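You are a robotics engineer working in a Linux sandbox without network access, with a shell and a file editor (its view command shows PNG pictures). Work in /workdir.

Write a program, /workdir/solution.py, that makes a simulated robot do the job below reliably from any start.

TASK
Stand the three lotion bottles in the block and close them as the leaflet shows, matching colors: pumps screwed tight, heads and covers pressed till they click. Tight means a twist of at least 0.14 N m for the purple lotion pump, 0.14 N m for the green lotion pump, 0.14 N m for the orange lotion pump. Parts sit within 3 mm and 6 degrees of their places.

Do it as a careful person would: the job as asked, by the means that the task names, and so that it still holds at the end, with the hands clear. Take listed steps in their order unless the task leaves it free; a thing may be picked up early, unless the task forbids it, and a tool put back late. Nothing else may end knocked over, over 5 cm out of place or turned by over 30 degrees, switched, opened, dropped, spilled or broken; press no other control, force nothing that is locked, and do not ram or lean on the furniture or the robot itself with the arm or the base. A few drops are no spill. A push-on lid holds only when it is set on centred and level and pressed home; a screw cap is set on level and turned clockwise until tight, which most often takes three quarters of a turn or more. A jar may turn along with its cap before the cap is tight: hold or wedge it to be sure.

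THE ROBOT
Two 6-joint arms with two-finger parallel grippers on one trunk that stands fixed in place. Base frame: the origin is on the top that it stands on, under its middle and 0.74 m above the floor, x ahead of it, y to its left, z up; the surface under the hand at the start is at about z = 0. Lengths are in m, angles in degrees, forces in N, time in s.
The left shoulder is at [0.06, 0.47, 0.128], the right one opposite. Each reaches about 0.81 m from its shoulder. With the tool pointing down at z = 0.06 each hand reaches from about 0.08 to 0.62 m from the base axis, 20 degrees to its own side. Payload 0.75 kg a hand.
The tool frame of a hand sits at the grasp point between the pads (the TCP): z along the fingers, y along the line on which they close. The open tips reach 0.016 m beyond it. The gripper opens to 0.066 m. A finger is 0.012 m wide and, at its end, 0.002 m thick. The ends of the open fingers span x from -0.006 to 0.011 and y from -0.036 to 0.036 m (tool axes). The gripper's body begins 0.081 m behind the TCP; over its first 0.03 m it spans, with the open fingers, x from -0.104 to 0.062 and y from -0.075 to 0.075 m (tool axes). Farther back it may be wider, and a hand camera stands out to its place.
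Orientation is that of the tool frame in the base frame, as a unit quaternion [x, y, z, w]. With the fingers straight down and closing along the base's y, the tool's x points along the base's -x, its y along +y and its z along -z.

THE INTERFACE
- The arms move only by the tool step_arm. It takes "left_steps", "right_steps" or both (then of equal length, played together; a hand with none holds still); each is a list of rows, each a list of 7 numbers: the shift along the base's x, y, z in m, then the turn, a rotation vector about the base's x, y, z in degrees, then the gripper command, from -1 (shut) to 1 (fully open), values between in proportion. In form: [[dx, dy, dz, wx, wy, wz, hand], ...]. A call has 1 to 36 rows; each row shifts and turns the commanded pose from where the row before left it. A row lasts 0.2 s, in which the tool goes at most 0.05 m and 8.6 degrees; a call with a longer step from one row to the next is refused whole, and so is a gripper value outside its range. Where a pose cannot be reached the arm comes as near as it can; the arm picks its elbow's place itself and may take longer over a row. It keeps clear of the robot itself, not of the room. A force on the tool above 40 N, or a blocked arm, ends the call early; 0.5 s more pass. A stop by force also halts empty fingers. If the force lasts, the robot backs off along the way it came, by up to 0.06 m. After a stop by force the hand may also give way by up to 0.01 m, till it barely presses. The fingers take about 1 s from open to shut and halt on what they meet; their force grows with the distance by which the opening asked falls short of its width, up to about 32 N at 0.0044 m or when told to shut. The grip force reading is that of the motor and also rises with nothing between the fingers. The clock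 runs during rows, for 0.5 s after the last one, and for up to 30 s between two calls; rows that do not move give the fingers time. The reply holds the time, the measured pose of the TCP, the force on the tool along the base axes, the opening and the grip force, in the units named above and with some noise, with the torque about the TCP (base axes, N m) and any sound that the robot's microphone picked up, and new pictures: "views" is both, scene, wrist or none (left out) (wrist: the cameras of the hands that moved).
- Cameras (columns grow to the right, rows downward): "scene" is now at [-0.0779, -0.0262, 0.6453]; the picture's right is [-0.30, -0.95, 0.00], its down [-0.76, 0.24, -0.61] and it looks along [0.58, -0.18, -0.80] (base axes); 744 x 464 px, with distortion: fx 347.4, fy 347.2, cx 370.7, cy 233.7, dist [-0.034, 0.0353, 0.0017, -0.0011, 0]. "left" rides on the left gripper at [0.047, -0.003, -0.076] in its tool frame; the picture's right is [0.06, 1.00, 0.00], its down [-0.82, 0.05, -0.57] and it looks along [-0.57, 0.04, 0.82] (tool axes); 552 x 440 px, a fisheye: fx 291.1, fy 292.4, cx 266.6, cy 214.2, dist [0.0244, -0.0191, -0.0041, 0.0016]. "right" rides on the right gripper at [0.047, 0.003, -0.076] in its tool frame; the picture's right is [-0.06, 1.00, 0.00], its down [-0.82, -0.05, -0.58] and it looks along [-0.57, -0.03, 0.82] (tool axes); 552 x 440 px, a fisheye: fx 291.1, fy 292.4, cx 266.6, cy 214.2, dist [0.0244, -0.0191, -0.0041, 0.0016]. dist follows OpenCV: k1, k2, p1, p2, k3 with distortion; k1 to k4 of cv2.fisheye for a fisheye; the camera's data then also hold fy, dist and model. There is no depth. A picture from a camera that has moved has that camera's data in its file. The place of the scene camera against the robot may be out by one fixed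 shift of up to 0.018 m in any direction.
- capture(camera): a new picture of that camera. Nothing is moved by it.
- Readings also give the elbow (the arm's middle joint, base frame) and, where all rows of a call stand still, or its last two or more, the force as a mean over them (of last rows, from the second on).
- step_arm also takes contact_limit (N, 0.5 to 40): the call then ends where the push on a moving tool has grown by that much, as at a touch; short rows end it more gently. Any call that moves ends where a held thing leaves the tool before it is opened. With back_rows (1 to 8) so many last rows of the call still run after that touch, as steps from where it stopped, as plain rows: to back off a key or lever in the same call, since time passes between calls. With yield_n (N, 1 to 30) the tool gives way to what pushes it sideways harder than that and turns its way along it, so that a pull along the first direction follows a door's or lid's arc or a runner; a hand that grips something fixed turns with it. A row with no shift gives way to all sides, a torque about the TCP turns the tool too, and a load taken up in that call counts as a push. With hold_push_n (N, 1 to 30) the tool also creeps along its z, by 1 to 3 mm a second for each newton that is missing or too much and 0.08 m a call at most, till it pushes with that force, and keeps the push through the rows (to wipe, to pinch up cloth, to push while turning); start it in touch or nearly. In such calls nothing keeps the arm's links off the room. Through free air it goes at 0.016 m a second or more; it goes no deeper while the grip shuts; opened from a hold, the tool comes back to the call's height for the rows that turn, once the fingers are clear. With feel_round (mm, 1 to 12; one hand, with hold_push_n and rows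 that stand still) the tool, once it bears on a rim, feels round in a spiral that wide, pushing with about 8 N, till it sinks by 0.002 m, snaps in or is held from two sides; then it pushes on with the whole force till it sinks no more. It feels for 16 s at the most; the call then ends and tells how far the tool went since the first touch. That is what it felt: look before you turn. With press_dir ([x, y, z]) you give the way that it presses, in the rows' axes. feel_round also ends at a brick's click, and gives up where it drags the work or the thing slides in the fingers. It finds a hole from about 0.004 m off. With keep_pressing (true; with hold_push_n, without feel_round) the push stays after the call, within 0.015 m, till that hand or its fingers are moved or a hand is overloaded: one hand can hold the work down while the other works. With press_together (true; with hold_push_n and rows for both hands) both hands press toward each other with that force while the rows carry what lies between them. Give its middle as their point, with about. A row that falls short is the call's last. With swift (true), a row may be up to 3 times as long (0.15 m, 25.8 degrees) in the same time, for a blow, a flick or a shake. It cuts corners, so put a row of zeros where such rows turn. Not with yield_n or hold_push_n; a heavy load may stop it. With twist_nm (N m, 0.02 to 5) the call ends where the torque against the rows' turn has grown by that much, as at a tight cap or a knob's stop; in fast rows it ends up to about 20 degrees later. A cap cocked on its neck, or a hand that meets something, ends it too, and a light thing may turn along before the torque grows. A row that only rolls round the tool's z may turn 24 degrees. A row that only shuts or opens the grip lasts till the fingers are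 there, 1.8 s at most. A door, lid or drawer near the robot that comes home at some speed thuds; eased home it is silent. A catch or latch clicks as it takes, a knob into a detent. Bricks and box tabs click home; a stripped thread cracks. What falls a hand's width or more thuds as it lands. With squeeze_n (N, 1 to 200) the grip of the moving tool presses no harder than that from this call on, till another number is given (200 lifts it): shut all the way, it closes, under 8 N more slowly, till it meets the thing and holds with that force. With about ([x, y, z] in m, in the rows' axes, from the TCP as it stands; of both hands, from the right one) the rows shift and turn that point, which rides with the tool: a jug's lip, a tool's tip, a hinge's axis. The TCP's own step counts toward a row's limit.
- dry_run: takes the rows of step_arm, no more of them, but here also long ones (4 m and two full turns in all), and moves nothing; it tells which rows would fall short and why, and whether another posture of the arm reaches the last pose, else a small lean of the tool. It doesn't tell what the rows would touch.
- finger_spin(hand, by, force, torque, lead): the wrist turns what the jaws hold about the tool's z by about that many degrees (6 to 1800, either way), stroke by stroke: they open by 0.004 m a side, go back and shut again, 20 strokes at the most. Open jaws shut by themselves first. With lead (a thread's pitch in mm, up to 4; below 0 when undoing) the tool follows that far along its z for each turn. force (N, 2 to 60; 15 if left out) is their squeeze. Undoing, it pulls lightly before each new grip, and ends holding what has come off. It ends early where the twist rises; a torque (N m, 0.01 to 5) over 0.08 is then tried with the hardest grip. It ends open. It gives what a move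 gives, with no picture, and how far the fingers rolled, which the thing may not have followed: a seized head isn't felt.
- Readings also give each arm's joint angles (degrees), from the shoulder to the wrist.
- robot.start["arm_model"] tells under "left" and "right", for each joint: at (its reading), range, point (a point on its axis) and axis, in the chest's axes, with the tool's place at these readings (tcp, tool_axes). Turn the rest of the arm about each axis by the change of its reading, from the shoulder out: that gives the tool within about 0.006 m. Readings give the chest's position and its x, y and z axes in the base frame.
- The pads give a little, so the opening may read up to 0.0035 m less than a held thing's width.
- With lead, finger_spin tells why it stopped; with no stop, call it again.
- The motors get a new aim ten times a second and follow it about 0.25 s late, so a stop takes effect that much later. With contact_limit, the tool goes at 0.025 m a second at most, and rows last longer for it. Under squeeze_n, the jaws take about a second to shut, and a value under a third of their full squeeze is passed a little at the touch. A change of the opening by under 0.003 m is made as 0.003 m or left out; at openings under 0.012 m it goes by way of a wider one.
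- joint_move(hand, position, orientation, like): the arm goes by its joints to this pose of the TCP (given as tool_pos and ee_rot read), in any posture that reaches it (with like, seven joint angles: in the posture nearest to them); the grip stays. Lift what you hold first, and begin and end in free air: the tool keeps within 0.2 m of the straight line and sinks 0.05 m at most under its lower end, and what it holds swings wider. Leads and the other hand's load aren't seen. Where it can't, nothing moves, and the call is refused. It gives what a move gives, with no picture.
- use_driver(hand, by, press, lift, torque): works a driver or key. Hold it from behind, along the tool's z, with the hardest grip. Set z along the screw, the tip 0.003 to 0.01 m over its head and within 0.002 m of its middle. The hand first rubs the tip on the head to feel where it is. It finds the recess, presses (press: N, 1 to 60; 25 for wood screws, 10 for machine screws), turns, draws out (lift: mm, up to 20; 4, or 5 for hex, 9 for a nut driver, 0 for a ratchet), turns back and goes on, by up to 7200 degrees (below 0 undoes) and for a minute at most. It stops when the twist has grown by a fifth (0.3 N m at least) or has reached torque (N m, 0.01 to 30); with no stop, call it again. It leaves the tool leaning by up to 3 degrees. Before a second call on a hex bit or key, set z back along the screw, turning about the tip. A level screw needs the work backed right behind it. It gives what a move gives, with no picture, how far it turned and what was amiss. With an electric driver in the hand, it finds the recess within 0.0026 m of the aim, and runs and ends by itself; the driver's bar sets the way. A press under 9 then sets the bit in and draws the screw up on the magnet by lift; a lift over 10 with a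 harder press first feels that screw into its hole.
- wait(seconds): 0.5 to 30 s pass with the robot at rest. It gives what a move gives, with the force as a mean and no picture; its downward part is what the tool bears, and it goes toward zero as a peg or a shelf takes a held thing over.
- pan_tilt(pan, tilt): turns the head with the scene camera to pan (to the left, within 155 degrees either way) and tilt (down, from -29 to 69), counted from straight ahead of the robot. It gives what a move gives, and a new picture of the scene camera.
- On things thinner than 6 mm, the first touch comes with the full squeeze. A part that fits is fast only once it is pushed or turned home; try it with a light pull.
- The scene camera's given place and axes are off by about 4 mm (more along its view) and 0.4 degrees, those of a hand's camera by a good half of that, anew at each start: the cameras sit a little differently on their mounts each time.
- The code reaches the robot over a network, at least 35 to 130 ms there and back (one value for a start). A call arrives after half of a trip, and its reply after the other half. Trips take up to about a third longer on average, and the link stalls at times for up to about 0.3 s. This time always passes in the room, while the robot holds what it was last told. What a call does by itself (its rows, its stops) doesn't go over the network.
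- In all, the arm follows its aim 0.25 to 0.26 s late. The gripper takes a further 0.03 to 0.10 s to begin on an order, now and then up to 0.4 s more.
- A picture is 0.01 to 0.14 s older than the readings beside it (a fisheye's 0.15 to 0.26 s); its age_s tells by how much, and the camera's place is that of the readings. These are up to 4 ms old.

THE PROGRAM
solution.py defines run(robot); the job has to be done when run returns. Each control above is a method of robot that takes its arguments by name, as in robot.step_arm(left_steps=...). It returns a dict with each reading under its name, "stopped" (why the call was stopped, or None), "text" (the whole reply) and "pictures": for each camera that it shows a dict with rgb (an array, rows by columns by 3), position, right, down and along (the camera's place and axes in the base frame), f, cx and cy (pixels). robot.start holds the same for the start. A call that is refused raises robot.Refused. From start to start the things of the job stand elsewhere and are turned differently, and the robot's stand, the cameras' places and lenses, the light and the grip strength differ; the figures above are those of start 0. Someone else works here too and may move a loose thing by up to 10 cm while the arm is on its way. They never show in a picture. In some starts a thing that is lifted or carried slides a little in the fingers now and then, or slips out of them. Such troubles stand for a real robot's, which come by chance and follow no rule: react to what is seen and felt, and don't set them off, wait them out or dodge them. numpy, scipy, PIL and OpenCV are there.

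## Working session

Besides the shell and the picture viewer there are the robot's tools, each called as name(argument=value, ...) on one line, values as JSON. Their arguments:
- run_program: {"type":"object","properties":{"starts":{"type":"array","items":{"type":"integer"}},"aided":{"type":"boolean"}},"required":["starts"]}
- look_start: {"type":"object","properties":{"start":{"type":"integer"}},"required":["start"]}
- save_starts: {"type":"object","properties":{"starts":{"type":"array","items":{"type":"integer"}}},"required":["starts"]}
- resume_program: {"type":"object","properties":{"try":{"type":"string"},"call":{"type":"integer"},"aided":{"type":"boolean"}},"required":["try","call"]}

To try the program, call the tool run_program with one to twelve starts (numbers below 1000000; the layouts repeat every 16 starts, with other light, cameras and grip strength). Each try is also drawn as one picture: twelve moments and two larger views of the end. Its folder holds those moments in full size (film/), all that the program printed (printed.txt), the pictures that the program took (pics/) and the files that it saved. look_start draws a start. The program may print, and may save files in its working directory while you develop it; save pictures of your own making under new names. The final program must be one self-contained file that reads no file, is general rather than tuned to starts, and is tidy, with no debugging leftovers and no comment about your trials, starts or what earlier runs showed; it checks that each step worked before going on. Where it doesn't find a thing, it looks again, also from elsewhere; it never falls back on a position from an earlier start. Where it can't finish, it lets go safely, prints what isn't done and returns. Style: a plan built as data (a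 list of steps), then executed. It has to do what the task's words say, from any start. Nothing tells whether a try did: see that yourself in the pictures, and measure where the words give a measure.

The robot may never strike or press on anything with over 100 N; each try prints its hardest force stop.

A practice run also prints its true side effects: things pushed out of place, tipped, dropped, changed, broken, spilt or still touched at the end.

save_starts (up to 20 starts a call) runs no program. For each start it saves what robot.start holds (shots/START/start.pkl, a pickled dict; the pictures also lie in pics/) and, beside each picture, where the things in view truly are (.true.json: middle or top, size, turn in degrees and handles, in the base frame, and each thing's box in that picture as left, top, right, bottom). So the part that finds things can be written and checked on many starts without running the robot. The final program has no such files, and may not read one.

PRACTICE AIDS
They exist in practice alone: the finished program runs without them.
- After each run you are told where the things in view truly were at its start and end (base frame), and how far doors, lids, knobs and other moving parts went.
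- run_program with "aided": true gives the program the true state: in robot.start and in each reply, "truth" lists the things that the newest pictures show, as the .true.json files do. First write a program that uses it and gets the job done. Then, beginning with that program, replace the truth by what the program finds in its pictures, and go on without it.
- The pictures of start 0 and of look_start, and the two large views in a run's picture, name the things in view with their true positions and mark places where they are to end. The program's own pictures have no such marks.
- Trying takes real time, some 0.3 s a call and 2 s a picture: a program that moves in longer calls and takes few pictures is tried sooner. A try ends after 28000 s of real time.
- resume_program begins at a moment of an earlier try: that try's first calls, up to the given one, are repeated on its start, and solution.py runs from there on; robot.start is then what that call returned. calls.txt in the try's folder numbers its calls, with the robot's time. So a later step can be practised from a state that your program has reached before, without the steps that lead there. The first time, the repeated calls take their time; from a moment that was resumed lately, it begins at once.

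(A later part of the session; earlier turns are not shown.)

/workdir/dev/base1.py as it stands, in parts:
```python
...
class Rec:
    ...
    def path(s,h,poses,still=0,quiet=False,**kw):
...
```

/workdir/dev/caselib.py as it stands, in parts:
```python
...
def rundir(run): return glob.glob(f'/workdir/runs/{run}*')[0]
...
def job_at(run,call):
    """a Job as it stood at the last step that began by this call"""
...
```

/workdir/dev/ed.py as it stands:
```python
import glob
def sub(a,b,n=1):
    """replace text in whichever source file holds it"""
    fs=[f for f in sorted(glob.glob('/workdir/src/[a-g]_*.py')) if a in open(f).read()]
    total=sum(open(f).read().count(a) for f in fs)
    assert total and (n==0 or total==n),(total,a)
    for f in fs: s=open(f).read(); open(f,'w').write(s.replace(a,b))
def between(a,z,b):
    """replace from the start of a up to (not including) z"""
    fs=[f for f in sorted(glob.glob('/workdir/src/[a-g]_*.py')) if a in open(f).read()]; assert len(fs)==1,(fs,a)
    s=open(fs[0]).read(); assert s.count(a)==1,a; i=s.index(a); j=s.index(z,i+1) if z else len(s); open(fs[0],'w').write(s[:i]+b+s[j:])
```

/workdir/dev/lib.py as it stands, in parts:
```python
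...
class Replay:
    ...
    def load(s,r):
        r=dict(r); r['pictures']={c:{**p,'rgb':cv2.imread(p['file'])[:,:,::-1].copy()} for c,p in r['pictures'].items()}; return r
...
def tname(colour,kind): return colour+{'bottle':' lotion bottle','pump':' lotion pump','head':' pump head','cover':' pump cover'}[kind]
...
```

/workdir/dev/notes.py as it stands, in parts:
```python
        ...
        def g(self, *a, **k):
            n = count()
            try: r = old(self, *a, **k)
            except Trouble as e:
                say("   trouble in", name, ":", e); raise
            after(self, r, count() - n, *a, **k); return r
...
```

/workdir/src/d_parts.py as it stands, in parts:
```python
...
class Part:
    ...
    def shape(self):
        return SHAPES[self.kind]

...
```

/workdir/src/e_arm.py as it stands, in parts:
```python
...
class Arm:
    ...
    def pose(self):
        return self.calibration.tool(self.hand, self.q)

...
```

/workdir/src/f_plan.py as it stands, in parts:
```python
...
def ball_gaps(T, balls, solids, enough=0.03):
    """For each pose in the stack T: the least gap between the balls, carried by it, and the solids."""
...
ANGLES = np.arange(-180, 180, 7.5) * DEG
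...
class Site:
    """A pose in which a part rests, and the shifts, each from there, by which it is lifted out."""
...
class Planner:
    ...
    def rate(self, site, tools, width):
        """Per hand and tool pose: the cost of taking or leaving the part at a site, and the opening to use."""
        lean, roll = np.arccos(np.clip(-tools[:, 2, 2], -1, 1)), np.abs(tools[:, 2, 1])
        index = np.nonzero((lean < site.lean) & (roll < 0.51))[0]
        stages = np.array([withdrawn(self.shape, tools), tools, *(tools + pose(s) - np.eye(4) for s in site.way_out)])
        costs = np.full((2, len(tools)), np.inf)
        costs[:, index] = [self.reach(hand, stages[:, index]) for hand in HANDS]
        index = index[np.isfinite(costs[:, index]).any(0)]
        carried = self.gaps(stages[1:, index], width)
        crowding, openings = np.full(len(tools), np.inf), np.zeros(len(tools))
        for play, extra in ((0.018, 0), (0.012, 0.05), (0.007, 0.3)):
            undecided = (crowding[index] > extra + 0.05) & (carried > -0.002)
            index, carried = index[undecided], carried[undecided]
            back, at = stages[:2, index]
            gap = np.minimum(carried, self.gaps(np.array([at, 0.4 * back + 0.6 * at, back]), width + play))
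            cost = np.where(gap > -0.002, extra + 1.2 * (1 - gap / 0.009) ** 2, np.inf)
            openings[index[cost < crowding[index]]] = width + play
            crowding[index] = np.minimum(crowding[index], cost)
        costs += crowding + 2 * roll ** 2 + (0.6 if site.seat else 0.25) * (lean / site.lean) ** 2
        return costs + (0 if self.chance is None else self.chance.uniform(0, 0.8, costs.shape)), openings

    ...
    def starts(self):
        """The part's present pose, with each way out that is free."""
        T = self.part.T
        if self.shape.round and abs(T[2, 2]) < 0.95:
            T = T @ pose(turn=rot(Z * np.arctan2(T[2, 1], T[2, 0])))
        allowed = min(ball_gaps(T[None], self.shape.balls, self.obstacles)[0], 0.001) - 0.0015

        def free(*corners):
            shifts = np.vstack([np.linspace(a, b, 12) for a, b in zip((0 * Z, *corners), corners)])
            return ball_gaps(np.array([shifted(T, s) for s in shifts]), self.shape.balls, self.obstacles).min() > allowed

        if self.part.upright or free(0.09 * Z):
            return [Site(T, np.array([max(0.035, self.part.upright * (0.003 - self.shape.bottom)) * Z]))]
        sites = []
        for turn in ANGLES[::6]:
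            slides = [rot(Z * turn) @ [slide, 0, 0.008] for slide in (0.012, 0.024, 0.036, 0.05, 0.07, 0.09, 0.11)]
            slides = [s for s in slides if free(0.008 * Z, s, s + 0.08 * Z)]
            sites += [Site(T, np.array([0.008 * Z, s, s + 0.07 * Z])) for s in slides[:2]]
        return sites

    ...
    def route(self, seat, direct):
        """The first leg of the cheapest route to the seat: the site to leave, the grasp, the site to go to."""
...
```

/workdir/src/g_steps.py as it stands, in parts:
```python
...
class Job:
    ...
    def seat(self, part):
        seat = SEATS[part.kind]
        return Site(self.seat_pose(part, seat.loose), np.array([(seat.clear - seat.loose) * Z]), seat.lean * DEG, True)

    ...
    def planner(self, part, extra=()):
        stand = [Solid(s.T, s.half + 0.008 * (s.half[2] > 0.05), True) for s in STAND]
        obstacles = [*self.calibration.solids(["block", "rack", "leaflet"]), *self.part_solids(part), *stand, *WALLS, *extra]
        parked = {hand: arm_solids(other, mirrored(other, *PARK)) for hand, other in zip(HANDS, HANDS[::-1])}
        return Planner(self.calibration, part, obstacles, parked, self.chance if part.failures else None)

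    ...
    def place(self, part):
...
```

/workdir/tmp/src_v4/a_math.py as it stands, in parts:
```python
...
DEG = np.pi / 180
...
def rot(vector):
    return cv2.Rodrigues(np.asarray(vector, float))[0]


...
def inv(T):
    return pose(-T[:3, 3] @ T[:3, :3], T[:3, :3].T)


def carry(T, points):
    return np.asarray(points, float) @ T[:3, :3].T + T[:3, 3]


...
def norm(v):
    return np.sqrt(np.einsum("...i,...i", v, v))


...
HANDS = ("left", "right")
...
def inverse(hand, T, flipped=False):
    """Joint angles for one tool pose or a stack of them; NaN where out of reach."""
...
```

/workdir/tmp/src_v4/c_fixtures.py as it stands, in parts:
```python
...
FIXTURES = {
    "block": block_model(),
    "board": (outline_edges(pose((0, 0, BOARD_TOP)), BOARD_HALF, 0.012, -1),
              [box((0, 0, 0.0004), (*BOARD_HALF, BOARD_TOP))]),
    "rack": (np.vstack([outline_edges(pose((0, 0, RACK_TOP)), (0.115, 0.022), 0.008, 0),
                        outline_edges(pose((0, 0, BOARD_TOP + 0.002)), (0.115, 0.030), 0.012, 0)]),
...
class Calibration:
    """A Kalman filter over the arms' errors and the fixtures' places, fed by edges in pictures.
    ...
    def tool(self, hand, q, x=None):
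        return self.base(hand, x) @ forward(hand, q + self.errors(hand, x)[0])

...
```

View /workdir/tmp/m1.png

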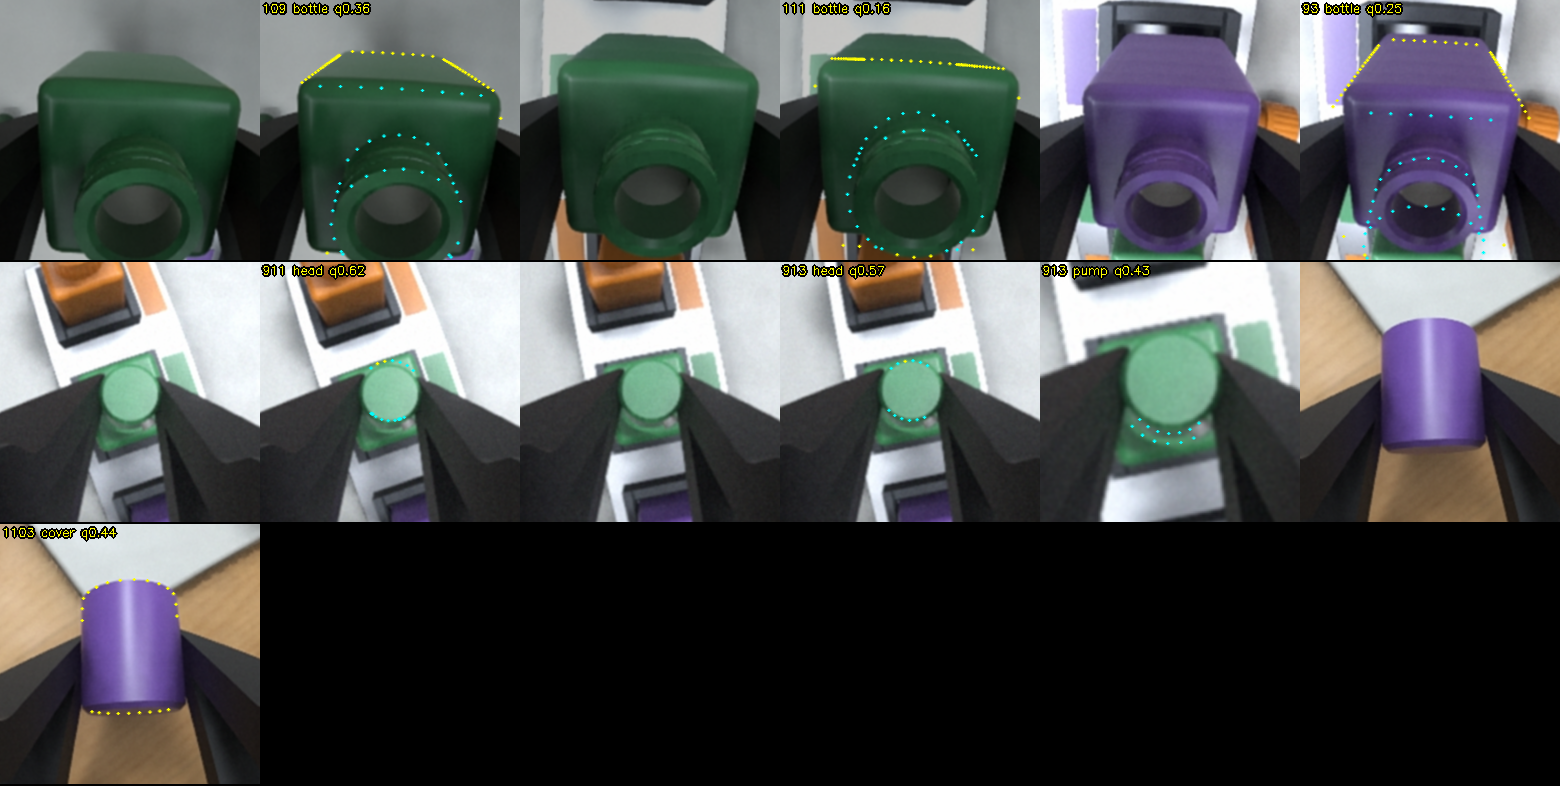

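```bash
cd /workdir/dev && cat > t57.py <<'EOF'
"""real slides: shift in tool axes, gravity in tool axes before/after, change of axis direction"""
from caselib import *
for run in sys.argv[1:]:
    d=rundir(run)
    try: cases,raw,states=pickle.load(open(d+'/cases.pkl','rb'))
    except Exception as e: continue
    log=pickle.load(open(d+'/log.pkl','rb')); cal=Calibration(); cal.found=list(FIXTURES); last=None; n=0
    if not log[0][2].get('truth'): continue
    for i,(nm,kw,r) in enumerate(log):
        st=[s for s in states if s[0]<=i]
        if not st or 'refused' in r: continue
        cal.x=st[-1][3]; name=tname(*st[-1][2].split()); tr={t['name']:t for t in r.get('truth') or []}
        h=next((h for h in HANDS if h+'_steps' in kw),None)
        if h and 'left the tool' in str(r['stopped']): print(run,i,name,'SLIP',len(kw[h+'_steps']),r['stopped'][:18])
        if not h or r[h+'_gripper_force']<10 or r[h+'_gripper_width']<.002 or name not in tr or st[-1][1] not in('place','set_aside') or 'hold_push_n' in kw: last=None; continue
        q=inverse(h,pose(r[h+'_tool_pos'],Rotation.from_quat(r[h+'_ee_rot']).as_matrix())); T=cal.tool(h,q)
        b0=[t for t in log[0][2]['truth'] if t['name']=='white prep board'][0]; shift=cal.place('board')[:3,3]-[*b0['centre'][:2],0]
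        t=tr[name]; c=carry(inv(T),np.array(t['centre'])+shift)*1e3; g=-T[2,:3]; n+=last is None
        if last is not None and norm((c-last[0])[[0,2]])>2.8: print(run,i,name,'shift',(c-last[0]).round(1),'g',last[1].round(2),g.round(2),'tilt',last[2],t.get('tilt'),'lean %.0f %.0f'%(np.arctan2(last[1][0],last[1][2])/DEG,np.arctan2(g[0],g[2])/DEG))
        last=c,g,t.get('tilt')
EOF
python3 t57.py $(ls ../runs | grep "^02[2-5]")
```

```text
023_start0 326 purple lotion pump shift [-2.9  0.7  2.7] g [ 0.79 -0.14  0.6 ] [-0.61 -0.01  0.79] tilt 90 1 lean 53 -38
023_start0 363 purple lotion pump SLIP 3 stopped in row 2 (
024_start16 67 green lotion bottle shift [-2.   0.8  3. ] g [ 0.14 -0.02  0.99] [0.15 0.01 0.99] tilt 1 1 lean 8 9
024_start16 273 purple lotion pump shift [ -1.8   0.8 -10. ] g [-0.53 -0.01  0.85] [-0.53 -0.02  0.85] tilt 9 34 lean -32 -32
024_start19 333 green lotion pump shift [-1.6 -1.   2.4] g [ 0.71 -0.01  0.71] [-0.71 -0.01  0.7 ] tilt 89 6 lean 45 -45
024_start25 102 orange lotion bottle shift [0.6 0.4 5.4] g [0.07 0.04 1.  ] [ 0.02 -0.01  1.  ] tilt 5 1 lean 4 1
024_start25 297 purple lotion pump shift [-3.1 -0.1 -0.3] g [-0.04 -0.04  1.  ] [-0.6 -0.   0.8] tilt 34 1 lean -2 -37
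025_start34 112 green lotion bottle shift [-0.2  0.4 19.6] g [0.01 0.   1.  ] [0.02 0.01 1.  ] tilt 0 0 lean 1 1
025_start34 147 green lotion bottle shift [ 2.1  0.2 -9.2] g [ 0.03 -0.    1.  ] [0.06 0.01 1.  ] tilt 0 0 lean 2 3
025_start36 63 purple lotion bottle SLIP 31 stopped in row 31 
025_start36 64 purple lotion bottle SLIP 26 stopped in row 8 (
025_start37 395 orange lotion pump SLIP 13 stopped in row 13 
025_start37 570 orange lotion pump shift [-0.9 -0.1 -3. ] g [ 0.45 -0.27  0.85] [ 0.45 -0.26  0.85] tilt 88 84 lean 28 28
025_start38 92 purple lotion bottle shift [-0.1 -0.7 11.2] g [ 0.04 -0.01  1.  ] [ 0.02 -0.02  1.  ] tilt 2 1 lean 2 1
025_start38 115 orange lotion bottle SLIP 10 stopped in row 9 (
025_start39 827 orange lotion pump shift [ 2.8 -1.1  0. ] g [-0.69  0.13  0.71] [ 0.16 -0.38  0.91] tilt 90 42 lean -44 10
025_start39 830 orange lotion pump shift [-2.7 -0.1  1.3] g [ 0.71 -0.01  0.7 ] [-0.7   0.13  0.7 ] tilt 2 91 lean 45 -45
025_start40 96 orange lotion bottle shift [0.1 0.1 4.1] g [ 0.15 -0.01  0.99] [ 0.15 -0.01  0.99] tilt 1 1 lean 8 9
025_start46 1079 purple pump cover shift [-2.2  0.1  1.9] g [0.69 0.01 0.73] [0.41 0.34 0.85] tilt 1 26 lean 43 26
```

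```bash
cd /workdir/dev && cat > t58.py <<'EOF'
"""t58.py RUN CALL colour kind: planner view of a part"""
from caselib import *
run,call,colour,kind=sys.argv[1],int(sys.argv[2]),sys.argv[3],sys.argv[4]
j,st,_=job_at(run,call); p=j.parts[colour,kind]; print(st[:3],p.middle*1e3,p.T[:3,2],{n:(j.calibration.place(n)[:2,3]*1e3).round(1) for n in FIXTURES})
pl=j.planner(p); print('own gap',ball_gaps(p.T[None],p.shape.balls,pl.obstacles)*1e3)
for site,(costs,grasps) in pl.pickups:
    k=costs.argmin(); g=grasps.get(k); print((site.way_out[1 if len(site.way_out)>1 else 0]*1e3).round(),np.isfinite(costs).sum(),g and (g.hand,g.width,g.opening,round(g.cost,2),g.tool[:3,2],g.tool[:3,1]))
try: r=pl.route(j.seat(p),True); print(r[1].hand,r[1].cost,r[2].seat)
except Trouble as e: print(e)
EOF
python3 t58.py 025_start40 60 green pump; python3 t58.py 025_start40 416 green pump; python3 t58.py 025_start36 125 purple bottle; python3 t54.py 025_start40 0 green pump | tail -0
```

```text
(416, 'place', 'green pump') [330.49 -63.14  26.08] [0.73 0.68 0.  ] {'block': array([346.6,  91.3]), 'board': array([326.6,  91.3]), 'rack': array([ 337. , -108.8]), 'leaflet': array([515., 105.])}
own gap [3.71]
[  0. -90.   8.] 0 None
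[   0. -110.    8.] 0 None
no hand can take the green pump
(124, 'place', 'green bottle') [347.5  171.35  67.7 ] [-0.71 -0.57  0.42] {'block': array([348.8,  95.1]), 'board': array([328.6,  95.1]), 'rack': array([ 339.4, -105.1]), 'leaflet': array([515., 125.])}
own gap [0.51]
[ 0.  0. 35.] 0 None
no hand can take the purple bottleTraceback (most recent call last):
  File "/workdir/dev/t58.py", line 4, in <module>
    j,st,_=job_at(run,call); p=j.parts[colour,kind]; print(st[:3],p.middle*1e3,p.T[:3,2],{n:(j.calibration.place(n)[:2,3]*1e3).round(1) for n in FIXTURES})
           ~~~~~~^^^^^^^^^^
  File "/workdir/dev/caselib.py", line 16, in job_at
    st=[s for s in states if s[0]<=call][-1]
       ~~~~~~~~~~~~~~~~~~~~~~~~~~~~~~~~~^^^^
IndexError: list index out of range
Exception ignored on flushing sys.stdout:
BrokenPipeError: [Errno 32] Broken pipe
```

View /workdir/tmp/m1.png

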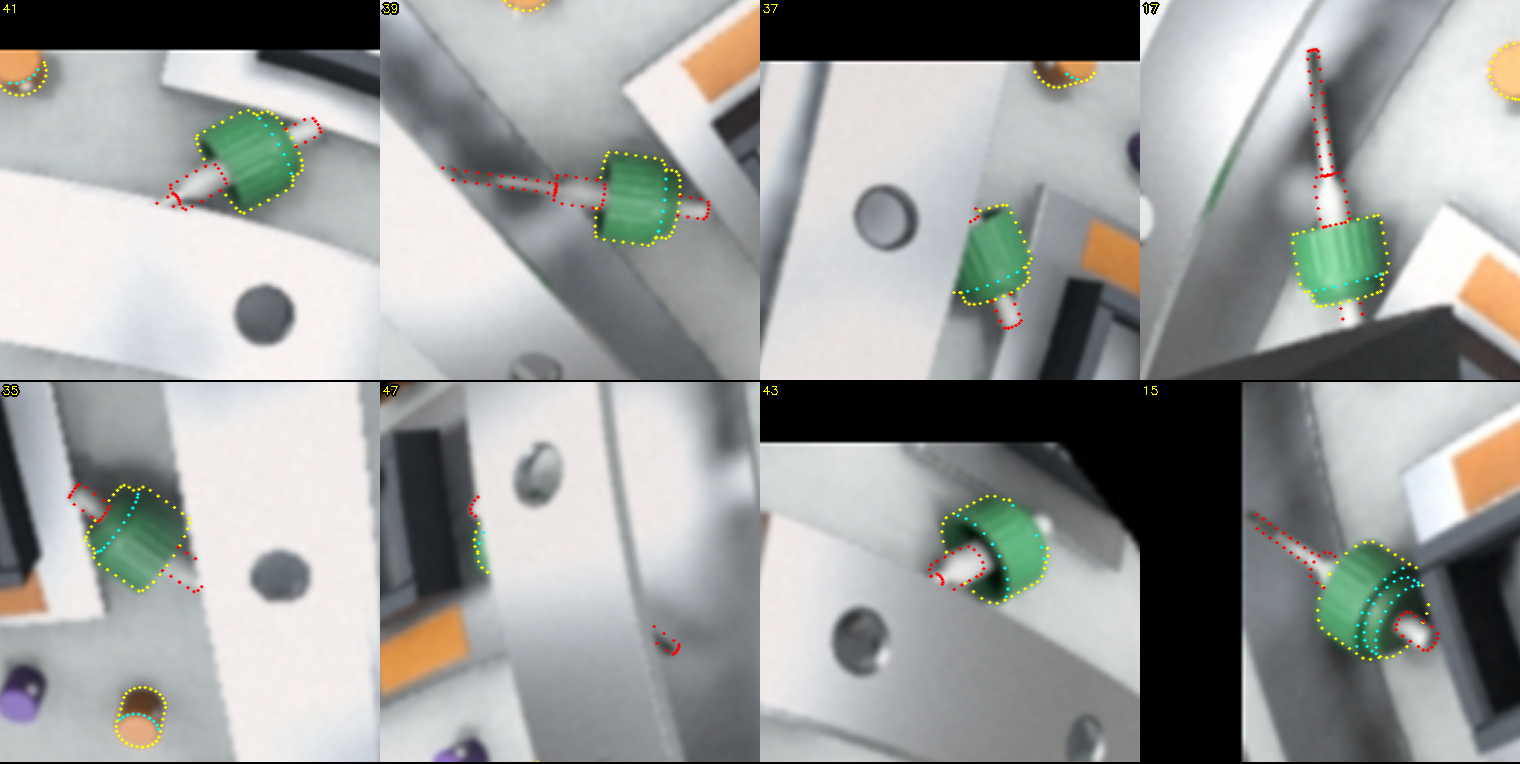

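```bash
cd /workdir && cat > tmp/e1.py <<'EOF'
import sys; sys.path.insert(0,'/workdir/dev')
from ed import *
sub('''        for turn in ANGLES[::6]:
            slides = [rot(Z * turn) @ [slide, 0, 0.008] for slide in (0.012, 0.024, 0.036, 0.05, 0.07, 0.09, 0.11)]
            slides = [s for s in slides if free(0.008 * Z, s, s + 0.08 * Z)]
            sites += [Site(T, np.array([0.008 * Z, s, s + 0.07 * Z])) for s in slides[:2]]
''','''        for turn, lift in itertools.product(ANGLES[::6], (0.008, 0.022, 0.036)):
            slides = [rot(Z * turn) @ [slide, 0, lift] for slide in (0.012, 0.024, 0.036, 0.05, 0.07, 0.09, 0.11)]
            slides = [s for s in slides if free(lift * Z, s, s + (0.088 - lift) * Z)]
            sites += [Site(T, np.array([lift * Z, s, s + (0.078 - lift) * Z])) for s in slides[:2 if lift < 0.01 else 1]]
''')
sub("(roll < 0.51))[0]","(roll < (0.51 if site.seat else 0.73)))[0]")
EOF
python3 tmp/e1.py; cd dev; time python3 t58.py 025_start40 70 green pump; python3 t58.py 025_start40 416 green pump; python3 t58.py 025_start36 125 purple bottle
```

```text
(61, 'place', 'purple bottle') [328.84 -60.75  25.66] [0.72 0.69 0.02] {'block': array([346.9,  91.1]), 'board': array([326.6,  91.3]), 'rack': array([ 337., -109.]), 'leaflet': array([515., 105.])}
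own gap [2.54]
[   0. -110.    8.] 6 ('right', np.float64(0.007), np.float64(0.019), np.float64(1.48), array([-0.08,  0.11, -0.99]), array([-0.68,  0.72,  0.13]))
[   0. -110.   22.] 7 ('right', np.float64(0.007), np.float64(0.019), np.float64(1.48), array([-0.08,  0.11, -0.99]), array([-0.68,  0.72,  0.13]))
[25. 25. 36.] 20 ('left', np.float64(0.03), np.float64(0.037), np.float64(1.73), array([ 0.1 , -0.26, -0.96]), array([ 0.66, -0.7 ,  0.26]))
[ 0. 24. 36.] 23 ('right', np.float64(0.03), np.float64(0.041999999999999996), np.float64(1.51), array([-0.17, -0.16, -0.97]), array([-0.69,  0.72,  0.  ]))
[-25.  25.  22.] 28 ('left', np.float64(0.03), np.float64(0.037), np.float64(1.72), array([ 0.1 , -0.26, -0.96]), array([ 0.66, -0.7 ,  0.26]))
[-25.  25.  36.] 25 ('right', np.float64(0.03), np.float64(0.041999999999999996), np.float64(1.42), array([-0.17, -0.16, -0.97]), array([-0.69,  0.72,  0.  ]))
left 1.9779436238569024 True
(416, 'place', 'green pump') [330.49 -63.14  26.08] [0.73 0.68 0.  ] {'block': array([346.6,  91.3]), 'board': array([326.6,  91.3]), 'rack': array([ 337. , -108.8]), 'leaflet': array([515., 105.])}
own gap [3.71]
[  0. -90.   8.] 0 None
[   0. -110.    8.] 0 None
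[  0. -90.  22.] 0 None
[25. 25. 36.] 6 ('right', np.float64(0.01), np.float64(0.022), np.float64(2.59), array([ 0.49, -0.51, -0.71]), array([-0.48,  0.52, -0.71]))
[ 0. 24. 36.] 6 ('right', np.float64(0.01), np.float64(0.017), np.float64(2.54), array([ 0.49, -0.51, -0.71]), array([-0.48,  0.52, -0.71]))
[-25.  25.  22.] 6 ('right', np.float64(0.01), np.float64(0.022), np.float64(2.56), array([ 0.49, -0.51, -0.71]), array([-0.48,  0.52, -0.71]))
[-25.  25.  36.] 6 ('right', np.float64(0.01), np.float64(0.017), np.float64(2.53), array([ 0.49, -0.51, -0.71]), array([-0.48,  0.52, -0.71]))
right 2.530040567961879 False
(124, 'place', 'green bottle') [347.5  171.35  67.7 ] [-0.71 -0.57  0.42] {'block': array([348.8,  95.1]), 'board': array([328.6,  95.1]), 'rack': array([ 339.4, -105.1]), 'leaflet': array([515., 125.])}
own gap [0.51]
[ 0.  0. 35.] 39 ('right', np.float64(0.042), np.float64(0.06), np.float64(0.83), array([ 0.17,  0.63, -0.76]), array([-0.28,  0.77,  0.58]))
left 1.0177950090381152 True
real	0m6.664s
user	0m6.754s
sys	0m0.071s
```

```bash
cd /workdir && ls && wc -l src/*.py && cat build.sh && cat src/a_math.py src/b_camera.py
```

```text
__pycache__
build.sh
dev
exp
mkexp.sh
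pics
runs
shots
solution.py
src
start0
tmp
   140 src/a_math.py
   177 src/b_camera.py
   315 src/c_fixtures.py
   331 src/d_parts.py
   176 src/e_arm.py
   369 src/f_plan.py
   533 src/g_steps.py
  2041 total
#!/bin/bash
# build.sh [final]
cd /workdir; cat src/[a-g]_*.py > solution.py
[ "$1" = final ] || cat dev/notes.py dev/tail.py >> solution.py
python3 -m py_compile solution.py && wc -l solution.py
"""Stands three lotion bottles in their block and closes them with pump, head and cover."""
import contextlib
import functools
import itertools
from dataclasses import dataclass

import cv2
import numpy as np
from scipy import ndimage
from scipy.spatial.transform import Rotation

# ---------------------------------------------------------------- poses (4 x 4 matrices; m, rad)

DEG = np.pi / 180
X, Y, Z = np.eye(3)


def rot(vector):
    return cv2.Rodrigues(np.asarray(vector, float))[0]


def rotvec(matrix):
    return Rotation.from_matrix(matrix).as_rotvec()


def pose(place=(0, 0, 0), turn=None):
    T = np.eye(4)
    T[:3, 3] = place
    if turn is not None:
        T[:3, :3] = turn
    return T


def inv(T):
    return pose(-T[:3, 3] @ T[:3, :3], T[:3, :3].T)


def carry(T, points):
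    return np.asarray(points, float) @ T[:3, :3].T + T[:3, 3]


def carry_each(T, point):
    return T[..., :3, :3] @ point + T[..., :3, 3]


def shifted(T, by):
    return pose(T[:3, 3] + by, T[:3, :3])


def nudged(T, twist):
    """T turned about its own origin by twist[:3] and shifted by twist[3:], in outer axes."""
    return pose(T[:3, 3] + twist[3:], rot(twist[:3]) @ T[:3, :3])


def twist_between(A, B):
    return np.r_[rotvec(B[:3, :3] @ A[:3, :3].T), B[:3, 3] - A[:3, 3]]


def norm(v):
    return np.sqrt(np.einsum("...i,...i", v, v))


def unit(v):
    return v / (norm(v)[..., None] + 1e-12)


def wrap(angle):
    return (angle + np.pi) % (2 * np.pi) - np.pi


def turn_onto(a, b):
    """The shortest rotation that takes direction a to direction b."""
    axis = np.cross(a, b)
    if norm(axis) < 1e-9:
        axis = np.cross(a, X if abs(a[0]) < 0.9 else Y) * 1e-9
    return rot(unit(axis * 1e6) * np.arctan2(norm(axis), a @ b))


def downward(yaw, lean=0.0):
    """Tool axes with the fingers down, leaning by `lean` toward the heading `yaw`."""
    return rot(Z * yaw) @ rot(Y * (np.pi - lean))


# ---------------------------------------------------------------- arm kinematics

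HANDS = ("left", "right")
SIDE = {"left": -1.0, "right": 1.0}
SHOULDER = {h: np.array([0.06, -0.47 * s, 0.1279]) for h, s in SIDE.items()}
UPPER_ARM, FOREARM, HAND_LENGTH = np.hypot(0.3, 0.06), 0.3, 0.1997
CRANK = np.arctan2(0.06, 0.3)


def chain(hand, q):
    """Shoulder, elbow and wrist, the six joint axes and the tool pose at joint angles q."""
    s = SIDE[hand]
    waist = rot(Z * s * q[0])
    forearm = waist @ rot(Y * (q[1] + q[2]))
    rolled = forearm @ rot(Z * s * q[3])
    tool = rolled @ rot(Y * q[4]) @ rot(Z * s * q[5])
    elbow = SHOULDER[hand] + UPPER_ARM * waist @ [np.sin(q[1] + CRANK), 0, np.cos(q[1] + CRANK)]
    wrist = elbow + FOREARM * forearm[:, 2]
    points = np.array([SHOULDER[hand], SHOULDER[hand], elbow, wrist, wrist, wrist])
    axes = np.array([s * Z, waist[:, 1], waist[:, 1], s * forearm[:, 2], rolled[:, 1], s * tool[:, 2]])
    return points, axes, pose(wrist + HAND_LENGTH * tool[:, 2], tool)


def forward(hand, q):
    return chain(hand, q)[2]


def jacobian(hand, q):
    """Rows: the tool's turn, then its shift, for each joint (columns)."""
    points, axes, T = chain(hand, q)
    return np.c_[axes, np.cross(axes, T[:3, 3] - points)].T


def inverse(hand, T, flipped=False):
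    """Joint angles for one tool pose or a stack of them; NaN where out of reach."""
    s = SIDE[hand]
    R = T[..., :3, :3]
    w = T[..., :3, 3] - HAND_LENGTH * R[..., 2] - SHOULDER[hand]
    d = np.where(norm(w) < UPPER_ARM + FOREARM - 1e-4, np.maximum(norm(w), 0.01), np.nan)
    heading = np.arctan2(w[..., 1], w[..., 0])
    slope = np.arctan2(norm(w[..., :2]), w[..., 2])
    upper = slope - np.arccos((UPPER_ARM ** 2 + d * d - FOREARM ** 2) / (2 * UPPER_ARM * d)) - CRANK
    fore = slope + np.arccos((FOREARM ** 2 + d * d - UPPER_ARM ** 2) / (2 * FOREARM * d))
    ch, sh, cf, sf = np.cos(heading), np.sin(heading), np.cos(fore), np.sin(fore)
    back = np.stack([ch * cf, sh * cf, -sf, -sh, ch, 0 * ch, ch * sf, sh * sf, cf], -1)
    M = back.reshape(R.shape) @ R
    k = -1.0 if flipped else 1.0
    return np.stack([s * heading, upper, fore - upper,
                     s * np.arctan2(k * M[..., 1, 2], k * M[..., 0, 2]),
                     k * np.arccos(np.clip(M[..., 2, 2], -1, 1)),
                     s * np.arctan2(k * M[..., 2, 1], -k * M[..., 2, 0])], -1)


def inverse_near(hand, T, like):
    both = [inverse(hand, T, flipped) for flipped in (False, True)]
    return min(both, key=lambda q: np.abs(q - like).sum())


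# ---------------------------------------------------------------- solids

@dataclass
class Solid:
    """A box, or a cylinder along its z, given by its pose and half sizes."""
    T: np.ndarray
    half: np.ndarray
    round: bool = False
    colour: str = None

    def placed(self, T, colour=None):
        return Solid(T @ self.T, self.half, self.round, colour)

    def distance(self, points):
        p = np.abs((points - self.T[:3, 3]) @ self.T[:3, :3])
        if self.round:
            d = [norm(p[..., :2]) - self.half[0], p[..., 2] - self.half[2]]
        else:
            d = [p[..., i] - self.half[i] for i in range(3)]
        return np.sqrt(sum(np.maximum(x, 0) ** 2 for x in d)) + np.minimum(functools.reduce(np.maximum, d), 0)

    def hides(self, eye, points):
        """Which sight lines from the eye to the points pass through the solid."""
        a = (eye - self.T[:3, 3]) @ self.T[:3, :3]
        d = (points - eye) @ self.T[:3, :3] + 1e-12
        half = self.half - 0.0004
        near, far = (-half * np.sign(d) - a) / d, (half * np.sign(d) - a) / d
        if self.round:
            square = (d[:, :2] ** 2).sum(1)
            middle = -d[:, :2] @ a[:2] / square
            reach = middle ** 2 - (a[:2] @ a[:2] - half[0] ** 2) / square
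            reach = np.sign(reach) * np.sqrt(np.abs(reach))
            near[:, :2], far[:, :2] = (middle - reach)[:, None], (middle + reach)[:, None]
        near, far = near.max(1), far.min(1)
        return (near < far) & (far > 0) & (near < 1)


def box(middle, half):
    return Solid(pose(middle), np.array(half, float))


def cylinder(radius, low, high):
    return Solid(pose((0, 0, (low + high) / 2)), np.array([radius, radius, (high - low) / 2]), True)


def in_the_way(solids, eye, middle, radius):
    """The solids that may hide something within the radius of a point."""
    line = np.linspace(middle, eye, int(norm(eye - middle) / 0.01) + 2)
    return [s for s in solids if s.distance(line).min() < radius + 0.005]


# ---------------------------------------------------------------- pictures

COLOURS = ("purple", "green", "orange")
HUES = {"purple": (264, 16, (0.10, 0.22, 0.30, 0.38)), "green": (138, 20, (0.10, 0.18, 0.24, 0.33)),
        "orange": (27, 8, (0.12, 0.25, 0.48, 0.60))}
FINGER_SECTIONS = ((0.016, -0.002, 0.008, 0.0, 0.003), (0.0, -0.006, 0.011, 0.001, 0.010),
                   (-0.025, -0.016, 0.018, 0.003, 0.021), (-0.040, -0.022, 0.022, 0.004, 0.026),
                   (-0.048, -0.026, 0.029, 0.005, 0.028), (-0.058, -0.027, 0.026, 0.005, 0.029),
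                   (-0.075, -0.026, 0.022, 0.005, 0.040))


def sample(image, uv):
    """Bilinear lookup at an array of pixel positions."""
    flat = uv.reshape(-1, 2).astype(np.float32)
    padded = np.vstack([flat, np.zeros((256 - len(flat) % 256, 2), np.float32)]).reshape(-1, 256, 2)
    values = cv2.remap(image, padded, None, cv2.INTER_LINEAR, borderMode=cv2.BORDER_REPLICATE)
    return values.reshape((-1,) + image.shape[2:])[:len(flat)].reshape(uv.shape[:-1] + image.shape[2:])


def ramp(value, low, high):
    return np.clip((value - low) / (high - low), 0, 1)


class View:
    """A picture with its lens and the camera's pose T."""

    def __init__(self, camera, picture, q=None):
        self.camera, self.q = camera, q
        self.fisheye, self.dist = picture["model"] == "fisheye", picture["dist"]
        self.focal = np.array([picture["f"], picture["fy"]])
        self.centre = np.array([picture["cx"], picture["cy"]])
        u, _, vt = np.linalg.svd(np.array([picture["right"], picture["down"], picture["along"]], float).T)
        self.T = self.read = pose(picture["position"], u @ vt)
        self.image = cv2.GaussianBlur(picture["rgb"].astype(np.float32), (0, 0), 0.7)
        self.usable = np.zeros(self.image.shape[:2], bool)
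        self.usable[4:-4, 4:-4] = True
        if self.fisheye:
            rows, columns = np.indices(self.usable.shape)
            self.usable &= np.hypot(columns - self.centre[0], rows - self.centre[1]) < 1.04 * self.focal[0]
        self.framed, self.screens = self.usable.copy(), []

    @property
    def eye(self):
        return self.T[:3, 3]

    def lens(self, p):
        """Pixels of points given in the camera's axes."""
        d = self.dist
        if self.fisheye:
            r = np.hypot(p[..., 0], p[..., 1]) + 1e-12
            angle = np.arctan2(r, p[..., 2])
            a2 = np.minimum(angle * angle, 2.0)
            xy = p[..., :2] * (angle * (1 + a2 * (d[0] + a2 * (d[1] + a2 * (d[2] + a2 * d[3])))) / r)[..., None]
        else:
            xy = np.clip(p[..., :2] / np.maximum(p[..., 2:], 1e-6), -3, 3)
            r2 = (xy * xy).sum(-1, keepdims=True)
            skew = np.array([d[3], d[2]])
            xy = xy * (1 + r2 * (d[0] + r2 * (d[1] + r2 * d[4])) + 2 * (xy @ skew)[..., None]) + r2 * skew
        return xy * self.focal + self.centre

    def project(self, points):
        return self.lens((points - self.eye) @ self.T[:3, :3])

    def pixels_per_metre(self, point):
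        return self.focal[0] / norm(point - self.eye)

    def at(self, image, uv):
        rows, columns = image.shape[:2]
        return image[np.clip(uv[..., 1] + 0.5, 0, rows - 1).astype(int),
                     np.clip(uv[..., 0] + 0.5, 0, columns - 1).astype(int)]

    def sees(self, points, solids=()):
        seen = self.at(self.usable, self.project(points))
        for solid in (*self.screens, *solids):
            seen[seen] = ~solid.hides(self.eye, points[seen])
        return seen

    def gradient(self, points, normals):
        """How far each point's image moves along its image normal per metre of shift."""
        moved = self.project(points[:, None] + 1e-5 * np.eye(3)) - self.project(points)[:, None]
        return (moved * normals[:, None]).sum(2) / 1e-5

    def mask_fingers(self, tool, width):
        mask = np.zeros(self.usable.shape, np.uint8)
        for side in (-1, 1):
            rings = np.array([[[x, side * (width / 2 + y), z] for x in np.linspace(x0, x1, 5) for y in (y0, y1)]
                              for z, x0, x1, y0, y1 in FINGER_SECTIONS])
            uv = self.project(carry(tool, rings)).astype(np.int32)
            for pair in zip(uv, uv[1:]):
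                cv2.fillConvexPoly(mask, cv2.convexHull(np.vstack(pair)), 1)
        gap = cv2.distanceTransform(1 - mask, cv2.DIST_L2, 3)
        black = (self.image.max(2) < 60) & (np.ptp(self.image, 2) < 14) & (gap < 22)
        dark = cv2.dilate(black.astype(np.uint8), np.ones((5, 5)))
        self.usable = self.framed & (gap > 5) & (dark == 0)

    def find_colours(self, white):
        """Per pixel and colour: how surely it belongs to a thing of that colour, 0 to 255."""
        self.white = white.astype(np.float32)
        hue, saturation, value = cv2.split(cv2.cvtColor(self.image / self.white, cv2.COLOR_RGB2HSV))
        saturation = saturation * value / (value + 3)
        self.tint = {}
        for colour, (middle, span, levels) in HUES.items():
            fit = ramp(np.abs(hue - middle), span + 12, span) * np.interp(saturation, levels, (0, 0.3, 0.3, 1))
            self.tint[colour] = (255 * fit).astype(np.uint8)

    def tint_at(self, colour, uv):
        return sample(self.tint[colour], uv) / 255.0


def edge_offsets(view, uv, normals, reach, weigh):
    """The strongest edge on each search line: its offset in pixels and its strength."""
    steps = np.arange(-reach - 1, reach + 1.01, 0.5)
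    line = uv[:, None] + steps[:, None] * normals[:, None]
    along = 1.2 * normals[:, None, ::-1] * [1, -1]
    profile = (sample(view.image, line - along) + sample(view.image, line) + sample(view.image, line + along)) / 3
    change, steps, line = profile[:, 2:] - profile[:, :-2], steps[1:-1], line[:, 1:-1]
    size = norm(change) / np.sqrt(3)
    score = np.zeros_like(size)
    score[:, 1:-1] = (size[:, 1:-1] >= size[:, :-2]) & (size[:, 1:-1] > size[:, 2:])
    score *= weigh(line, change, size) * np.exp(-0.5 * (steps / (0.8 * reach)) ** 2)
    rows, best = np.arange(len(uv)), np.clip(score.argmax(1), 1, len(steps) - 2)
    a, b, c = (size[rows, best + k] for k in (-1, 0, 1))
    offsets = steps[best] + 0.5 * np.clip(0.5 * (a - c) / (a - 2 * b + c - 1e-9), -0.5, 0.5)
    return offsets, score[rows, best] * np.exp(0.5 * (steps[best] / (0.8 * reach)) ** 2)
```

```bash
cd /workdir && cat src/e_arm.py
```

```text
# ---------------------------------------------------------------- driving an arm

FULL_OPENING = 0.066
CAMERA, SIGHT = np.array([0.047, 0, -0.0757]), unit(np.array([-0.57, 0, 0.82]))  # in tool axes
SLACK = DEG * np.array([0.4, 1.3, 0.65, 1.5, 1.7, 1.5])  # by how much each joint trails its command, per N m
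STIFFNESS = 2500  # N / m, of the hand against what it presses on


class Trouble(Exception):
    """A step did not go as planned; the robot looks again and plans anew."""


class Link:
    """Calls the robot and keeps its newest readings."""

    def __init__(self, robot):
        self.robot, self.state, self.snaps = robot, dict(robot.start), 0

    def call(self, name, **arguments):
        try:
            reply = getattr(self.robot, name)(**arguments)
        except self.robot.Refused as refusal:
            raise Trouble(f"{name} was refused: {refusal}") from None
        self.state = {key: value for key, value in self.state.items() if "mean" not in key} | reply
        self.snaps += "snap" in str(reply.get("heard"))
        return reply


def sag(hand, q):
    """By how much each soft joint's command has to lead it to bear the arm's weight."""
    _, axes, T = chain(hand, q)
    upper, fore = np.sin(q[1] + CRANK), np.sin(q[1] + q[2])
    wrist = axes @ np.cross(Z, T[:3, 2]) * [0, 0, 0, -0.7, -0.5, 0]
    return DEG * (wrist + [0, -0.24 - 1.55 * upper - 0.24 * fore, -0.2 + 0.1 * upper - 0.2 * fore, 0, 0, 0])


def friction(hand, q):
    """By how much more a moving joint trails its command; at the shoulder that grows with the load."""
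    return SLACK * [0.08, 0.41 + 0.305 * abs(sag(hand, q)[1]) / DEG, 0.55, 0.03, 0.115, 0.02]


class Arm:
    """One arm, moved in true (calibrated) coordinates. Its commands lead the joints by sag and friction."""

    def __init__(self, link, hand, calibration):
        self.link, self.hand, self.calibration = link, hand, calibration
        self.opening, self.load, self.camera_shifts = FULL_OPENING, 0.0, []

    def reading(self, name):
        return np.array(self.link.state[f"{self.hand}_{name}"], float)

    @property
    def q(self):
        coarse = self.reading("joint angles")[[0, 1, 3, 4, 5, 6]] * DEG
        T = pose(self.reading("tool_pos"), Rotation.from_quat(self.reading("ee_rot")).as_matrix())
        fine = inverse_near(self.hand, T, coarse)
        return fine if np.abs(fine - coarse).max() < 2 * DEG else coarse

    @property
    def pose(self):
        return self.calibration.tool(self.hand, self.q)

    @property
    def width(self):
        return float(self.reading("gripper_width"))

    def joints(self, T):
        return self.calibration.joints(self.hand, T)

    def load_torques(self, q):
        return -self.load * jacobian(self.hand, q)[5]

    def strain(self):
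        """The joints' torques that the arm's own weight and its load do not explain."""
        if f"{self.hand}_mean force" not in self.link.state:
            self.play(may_stop=True)
        q = self.q
        points, axes, _ = chain(self.hand, q)
        torques = np.cross(axes, points[3] - points) @ self.reading("mean force") + axes @ self.reading("torque")
        return torques - self.load_torques(q) - [0, 0.135 - 0.094 * sag(self.hand, q)[1] / DEG, 0.06, 0, 0, 0]

    def lead(self):
        """The share of each joint's friction by which the command now leads it."""
        limit = 1.2 + 0.4 * self.load
        return np.clip(-SLACK * self.strain() / friction(self.hand, self.q), -limit, limit)

    def contact(self):
        """The force on the tool that friction does not explain."""
        excess = self.strain() + self.lead() * friction(self.hand, self.q) / SLACK
        return np.linalg.lstsq(jacobian(self.hand, self.q)[3:].T, excess, rcond=None)[0]

    def play(self, twists=(), still=3, may_stop=False, **options):
        """Moves the command by the twists, then rests. Returns the last reply."""
        grip, rows = float(np.clip(2 * self.opening / FULL_OPENING - 1, -1, 1)), []
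        for step in twists:
            n = int(max(norm(step[3:]) / 0.049, norm(step[:3]) / (8.4 * DEG))) + 1
            rows += [[*step[3:] / n, *step[:3] / n / DEG, grip]] * n
        rows += [[0, 0, 0, 0, 0, 0, grip]] * still
        for batch in np.array_split(rows, (len(rows) + 35) // 36):
            reply = self.link.call("step_arm", **{f"{self.hand}_steps": batch.tolist()}, **options)
            if reply["stopped"] and not may_stop:
                raise Trouble(f"the {self.hand} arm was stopped: {reply['stopped']}")
            if reply["stopped"]:
                break
        return reply

    def send(self, targets, **options):
        """Commands pairs of joint angles and leads, one after the other."""
        lead = self.lead()
        commands = [forward(self.hand, q + sag(self.hand, q) - SLACK * self.load_torques(q) + by * friction(self.hand, q))
                    for q, by in [(self.q, lead), *targets]]
        return self.play(map(twist_between, commands, commands[1:]), **options)

    def follow(self, path, **options):
        """Runs through a list of joint angles."""
        targets, lead = [], self.lead()
        for q, step in zip(path, np.diff(path, axis=0, prepend=[self.q])):
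            lead = np.where(np.abs(step) > 0.02 * DEG, np.sign(step), lead)
            targets.append((q, lead))
        return self.send(targets, **options)

    def trace(self, poses, **options):
        """Runs through a stack of tool poses."""
        path = self.joints(np.array(poses))
        if not np.isfinite(path).all() or np.abs(np.diff(path, axis=0, prepend=[self.q])).max() > 45 * DEG:
            raise Trouble("a pose is out of reach")
        return self.follow(path, **options)

    def move(self, T, pace=0.008, **options):
        """Goes straight to T, by `pace` in each row."""
        start = self.pose
        step = twist_between(start, T)
        n = int(max(norm(step[3:]), norm(step[:3]) / 8) / pace) + 1
        return self.trace([nudged(start, step * k / n) for k in range(1, n + 1)], **options)

    def settle(self, T, across=0.0008, along=0.0015, rounds=5):
        """Corrects the command, joint by joint, until the tool rests at T; gives way to what it touches."""
        goal = self.joints(T)
        for _ in range(rounds if np.isfinite(goal).all() else 0):
            lead, force, q, miss = self.lead(), self.contact(), self.q, twist_between(self.pose, T)
            if norm(force) > 4:
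                self.play([np.r_[0 * Z, force / STIFFNESS]])
                break
            if norm(miss[3:5]) < across and abs(miss[5]) < along and norm(miss[:3]) < 1.2 * DEG:
                break
            error = goal - q
            effect = jacobian(self.hand, q) * error
            share = np.max([norm(effect[3:5].T) / across, np.abs(effect[5]) / along, np.abs(error) / DEG], 0)
            off = share > 0.4
            self.send([(q + 0.9 * off * error, np.where(off, np.sign(error), 0.7 * lead))])
        if norm(twist_between(self.pose, T)[3:]) > 0.005:
            raise Trouble("the hand could not be brought into place")

    def take_picture(self):
        """A view from the hand's camera, its place freed of the steady shift between camera and tool readings."""
        view = View(self.hand, self.play(still=2, views="wrist")["pictures"][self.hand], self.q)
        self.camera_shifts.append(view.eye - carry(forward(self.hand, view.q), CAMERA + 0.0028 * SIDE[self.hand] * Y))
        view.read = shifted(view.read, -np.mean(self.camera_shifts, 0))
        view.T = self.calibration.camera(view)
        view.mask_fingers(self.pose, self.width)
        return view

    def set_jaws(self, opening, **options):
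        self.opening = opening
        return self.play(**options)

    def push(self, force, rows=10, **options):
        """Creeps straight down until it presses with the force, then takes the load off again."""
        reply = self.play(still=rows, may_stop=True, hold_push_n=force, press_dir=[0, 0, -1], **options)
        self.play(may_stop=True)
        load = self.link.state.get(f"{self.hand}_mean force", 0 * Z)[2]
        if load > 5:
            self.play([np.r_[0 * Z, (load - 3) / STIFFNESS * Z]])
        return reply
```

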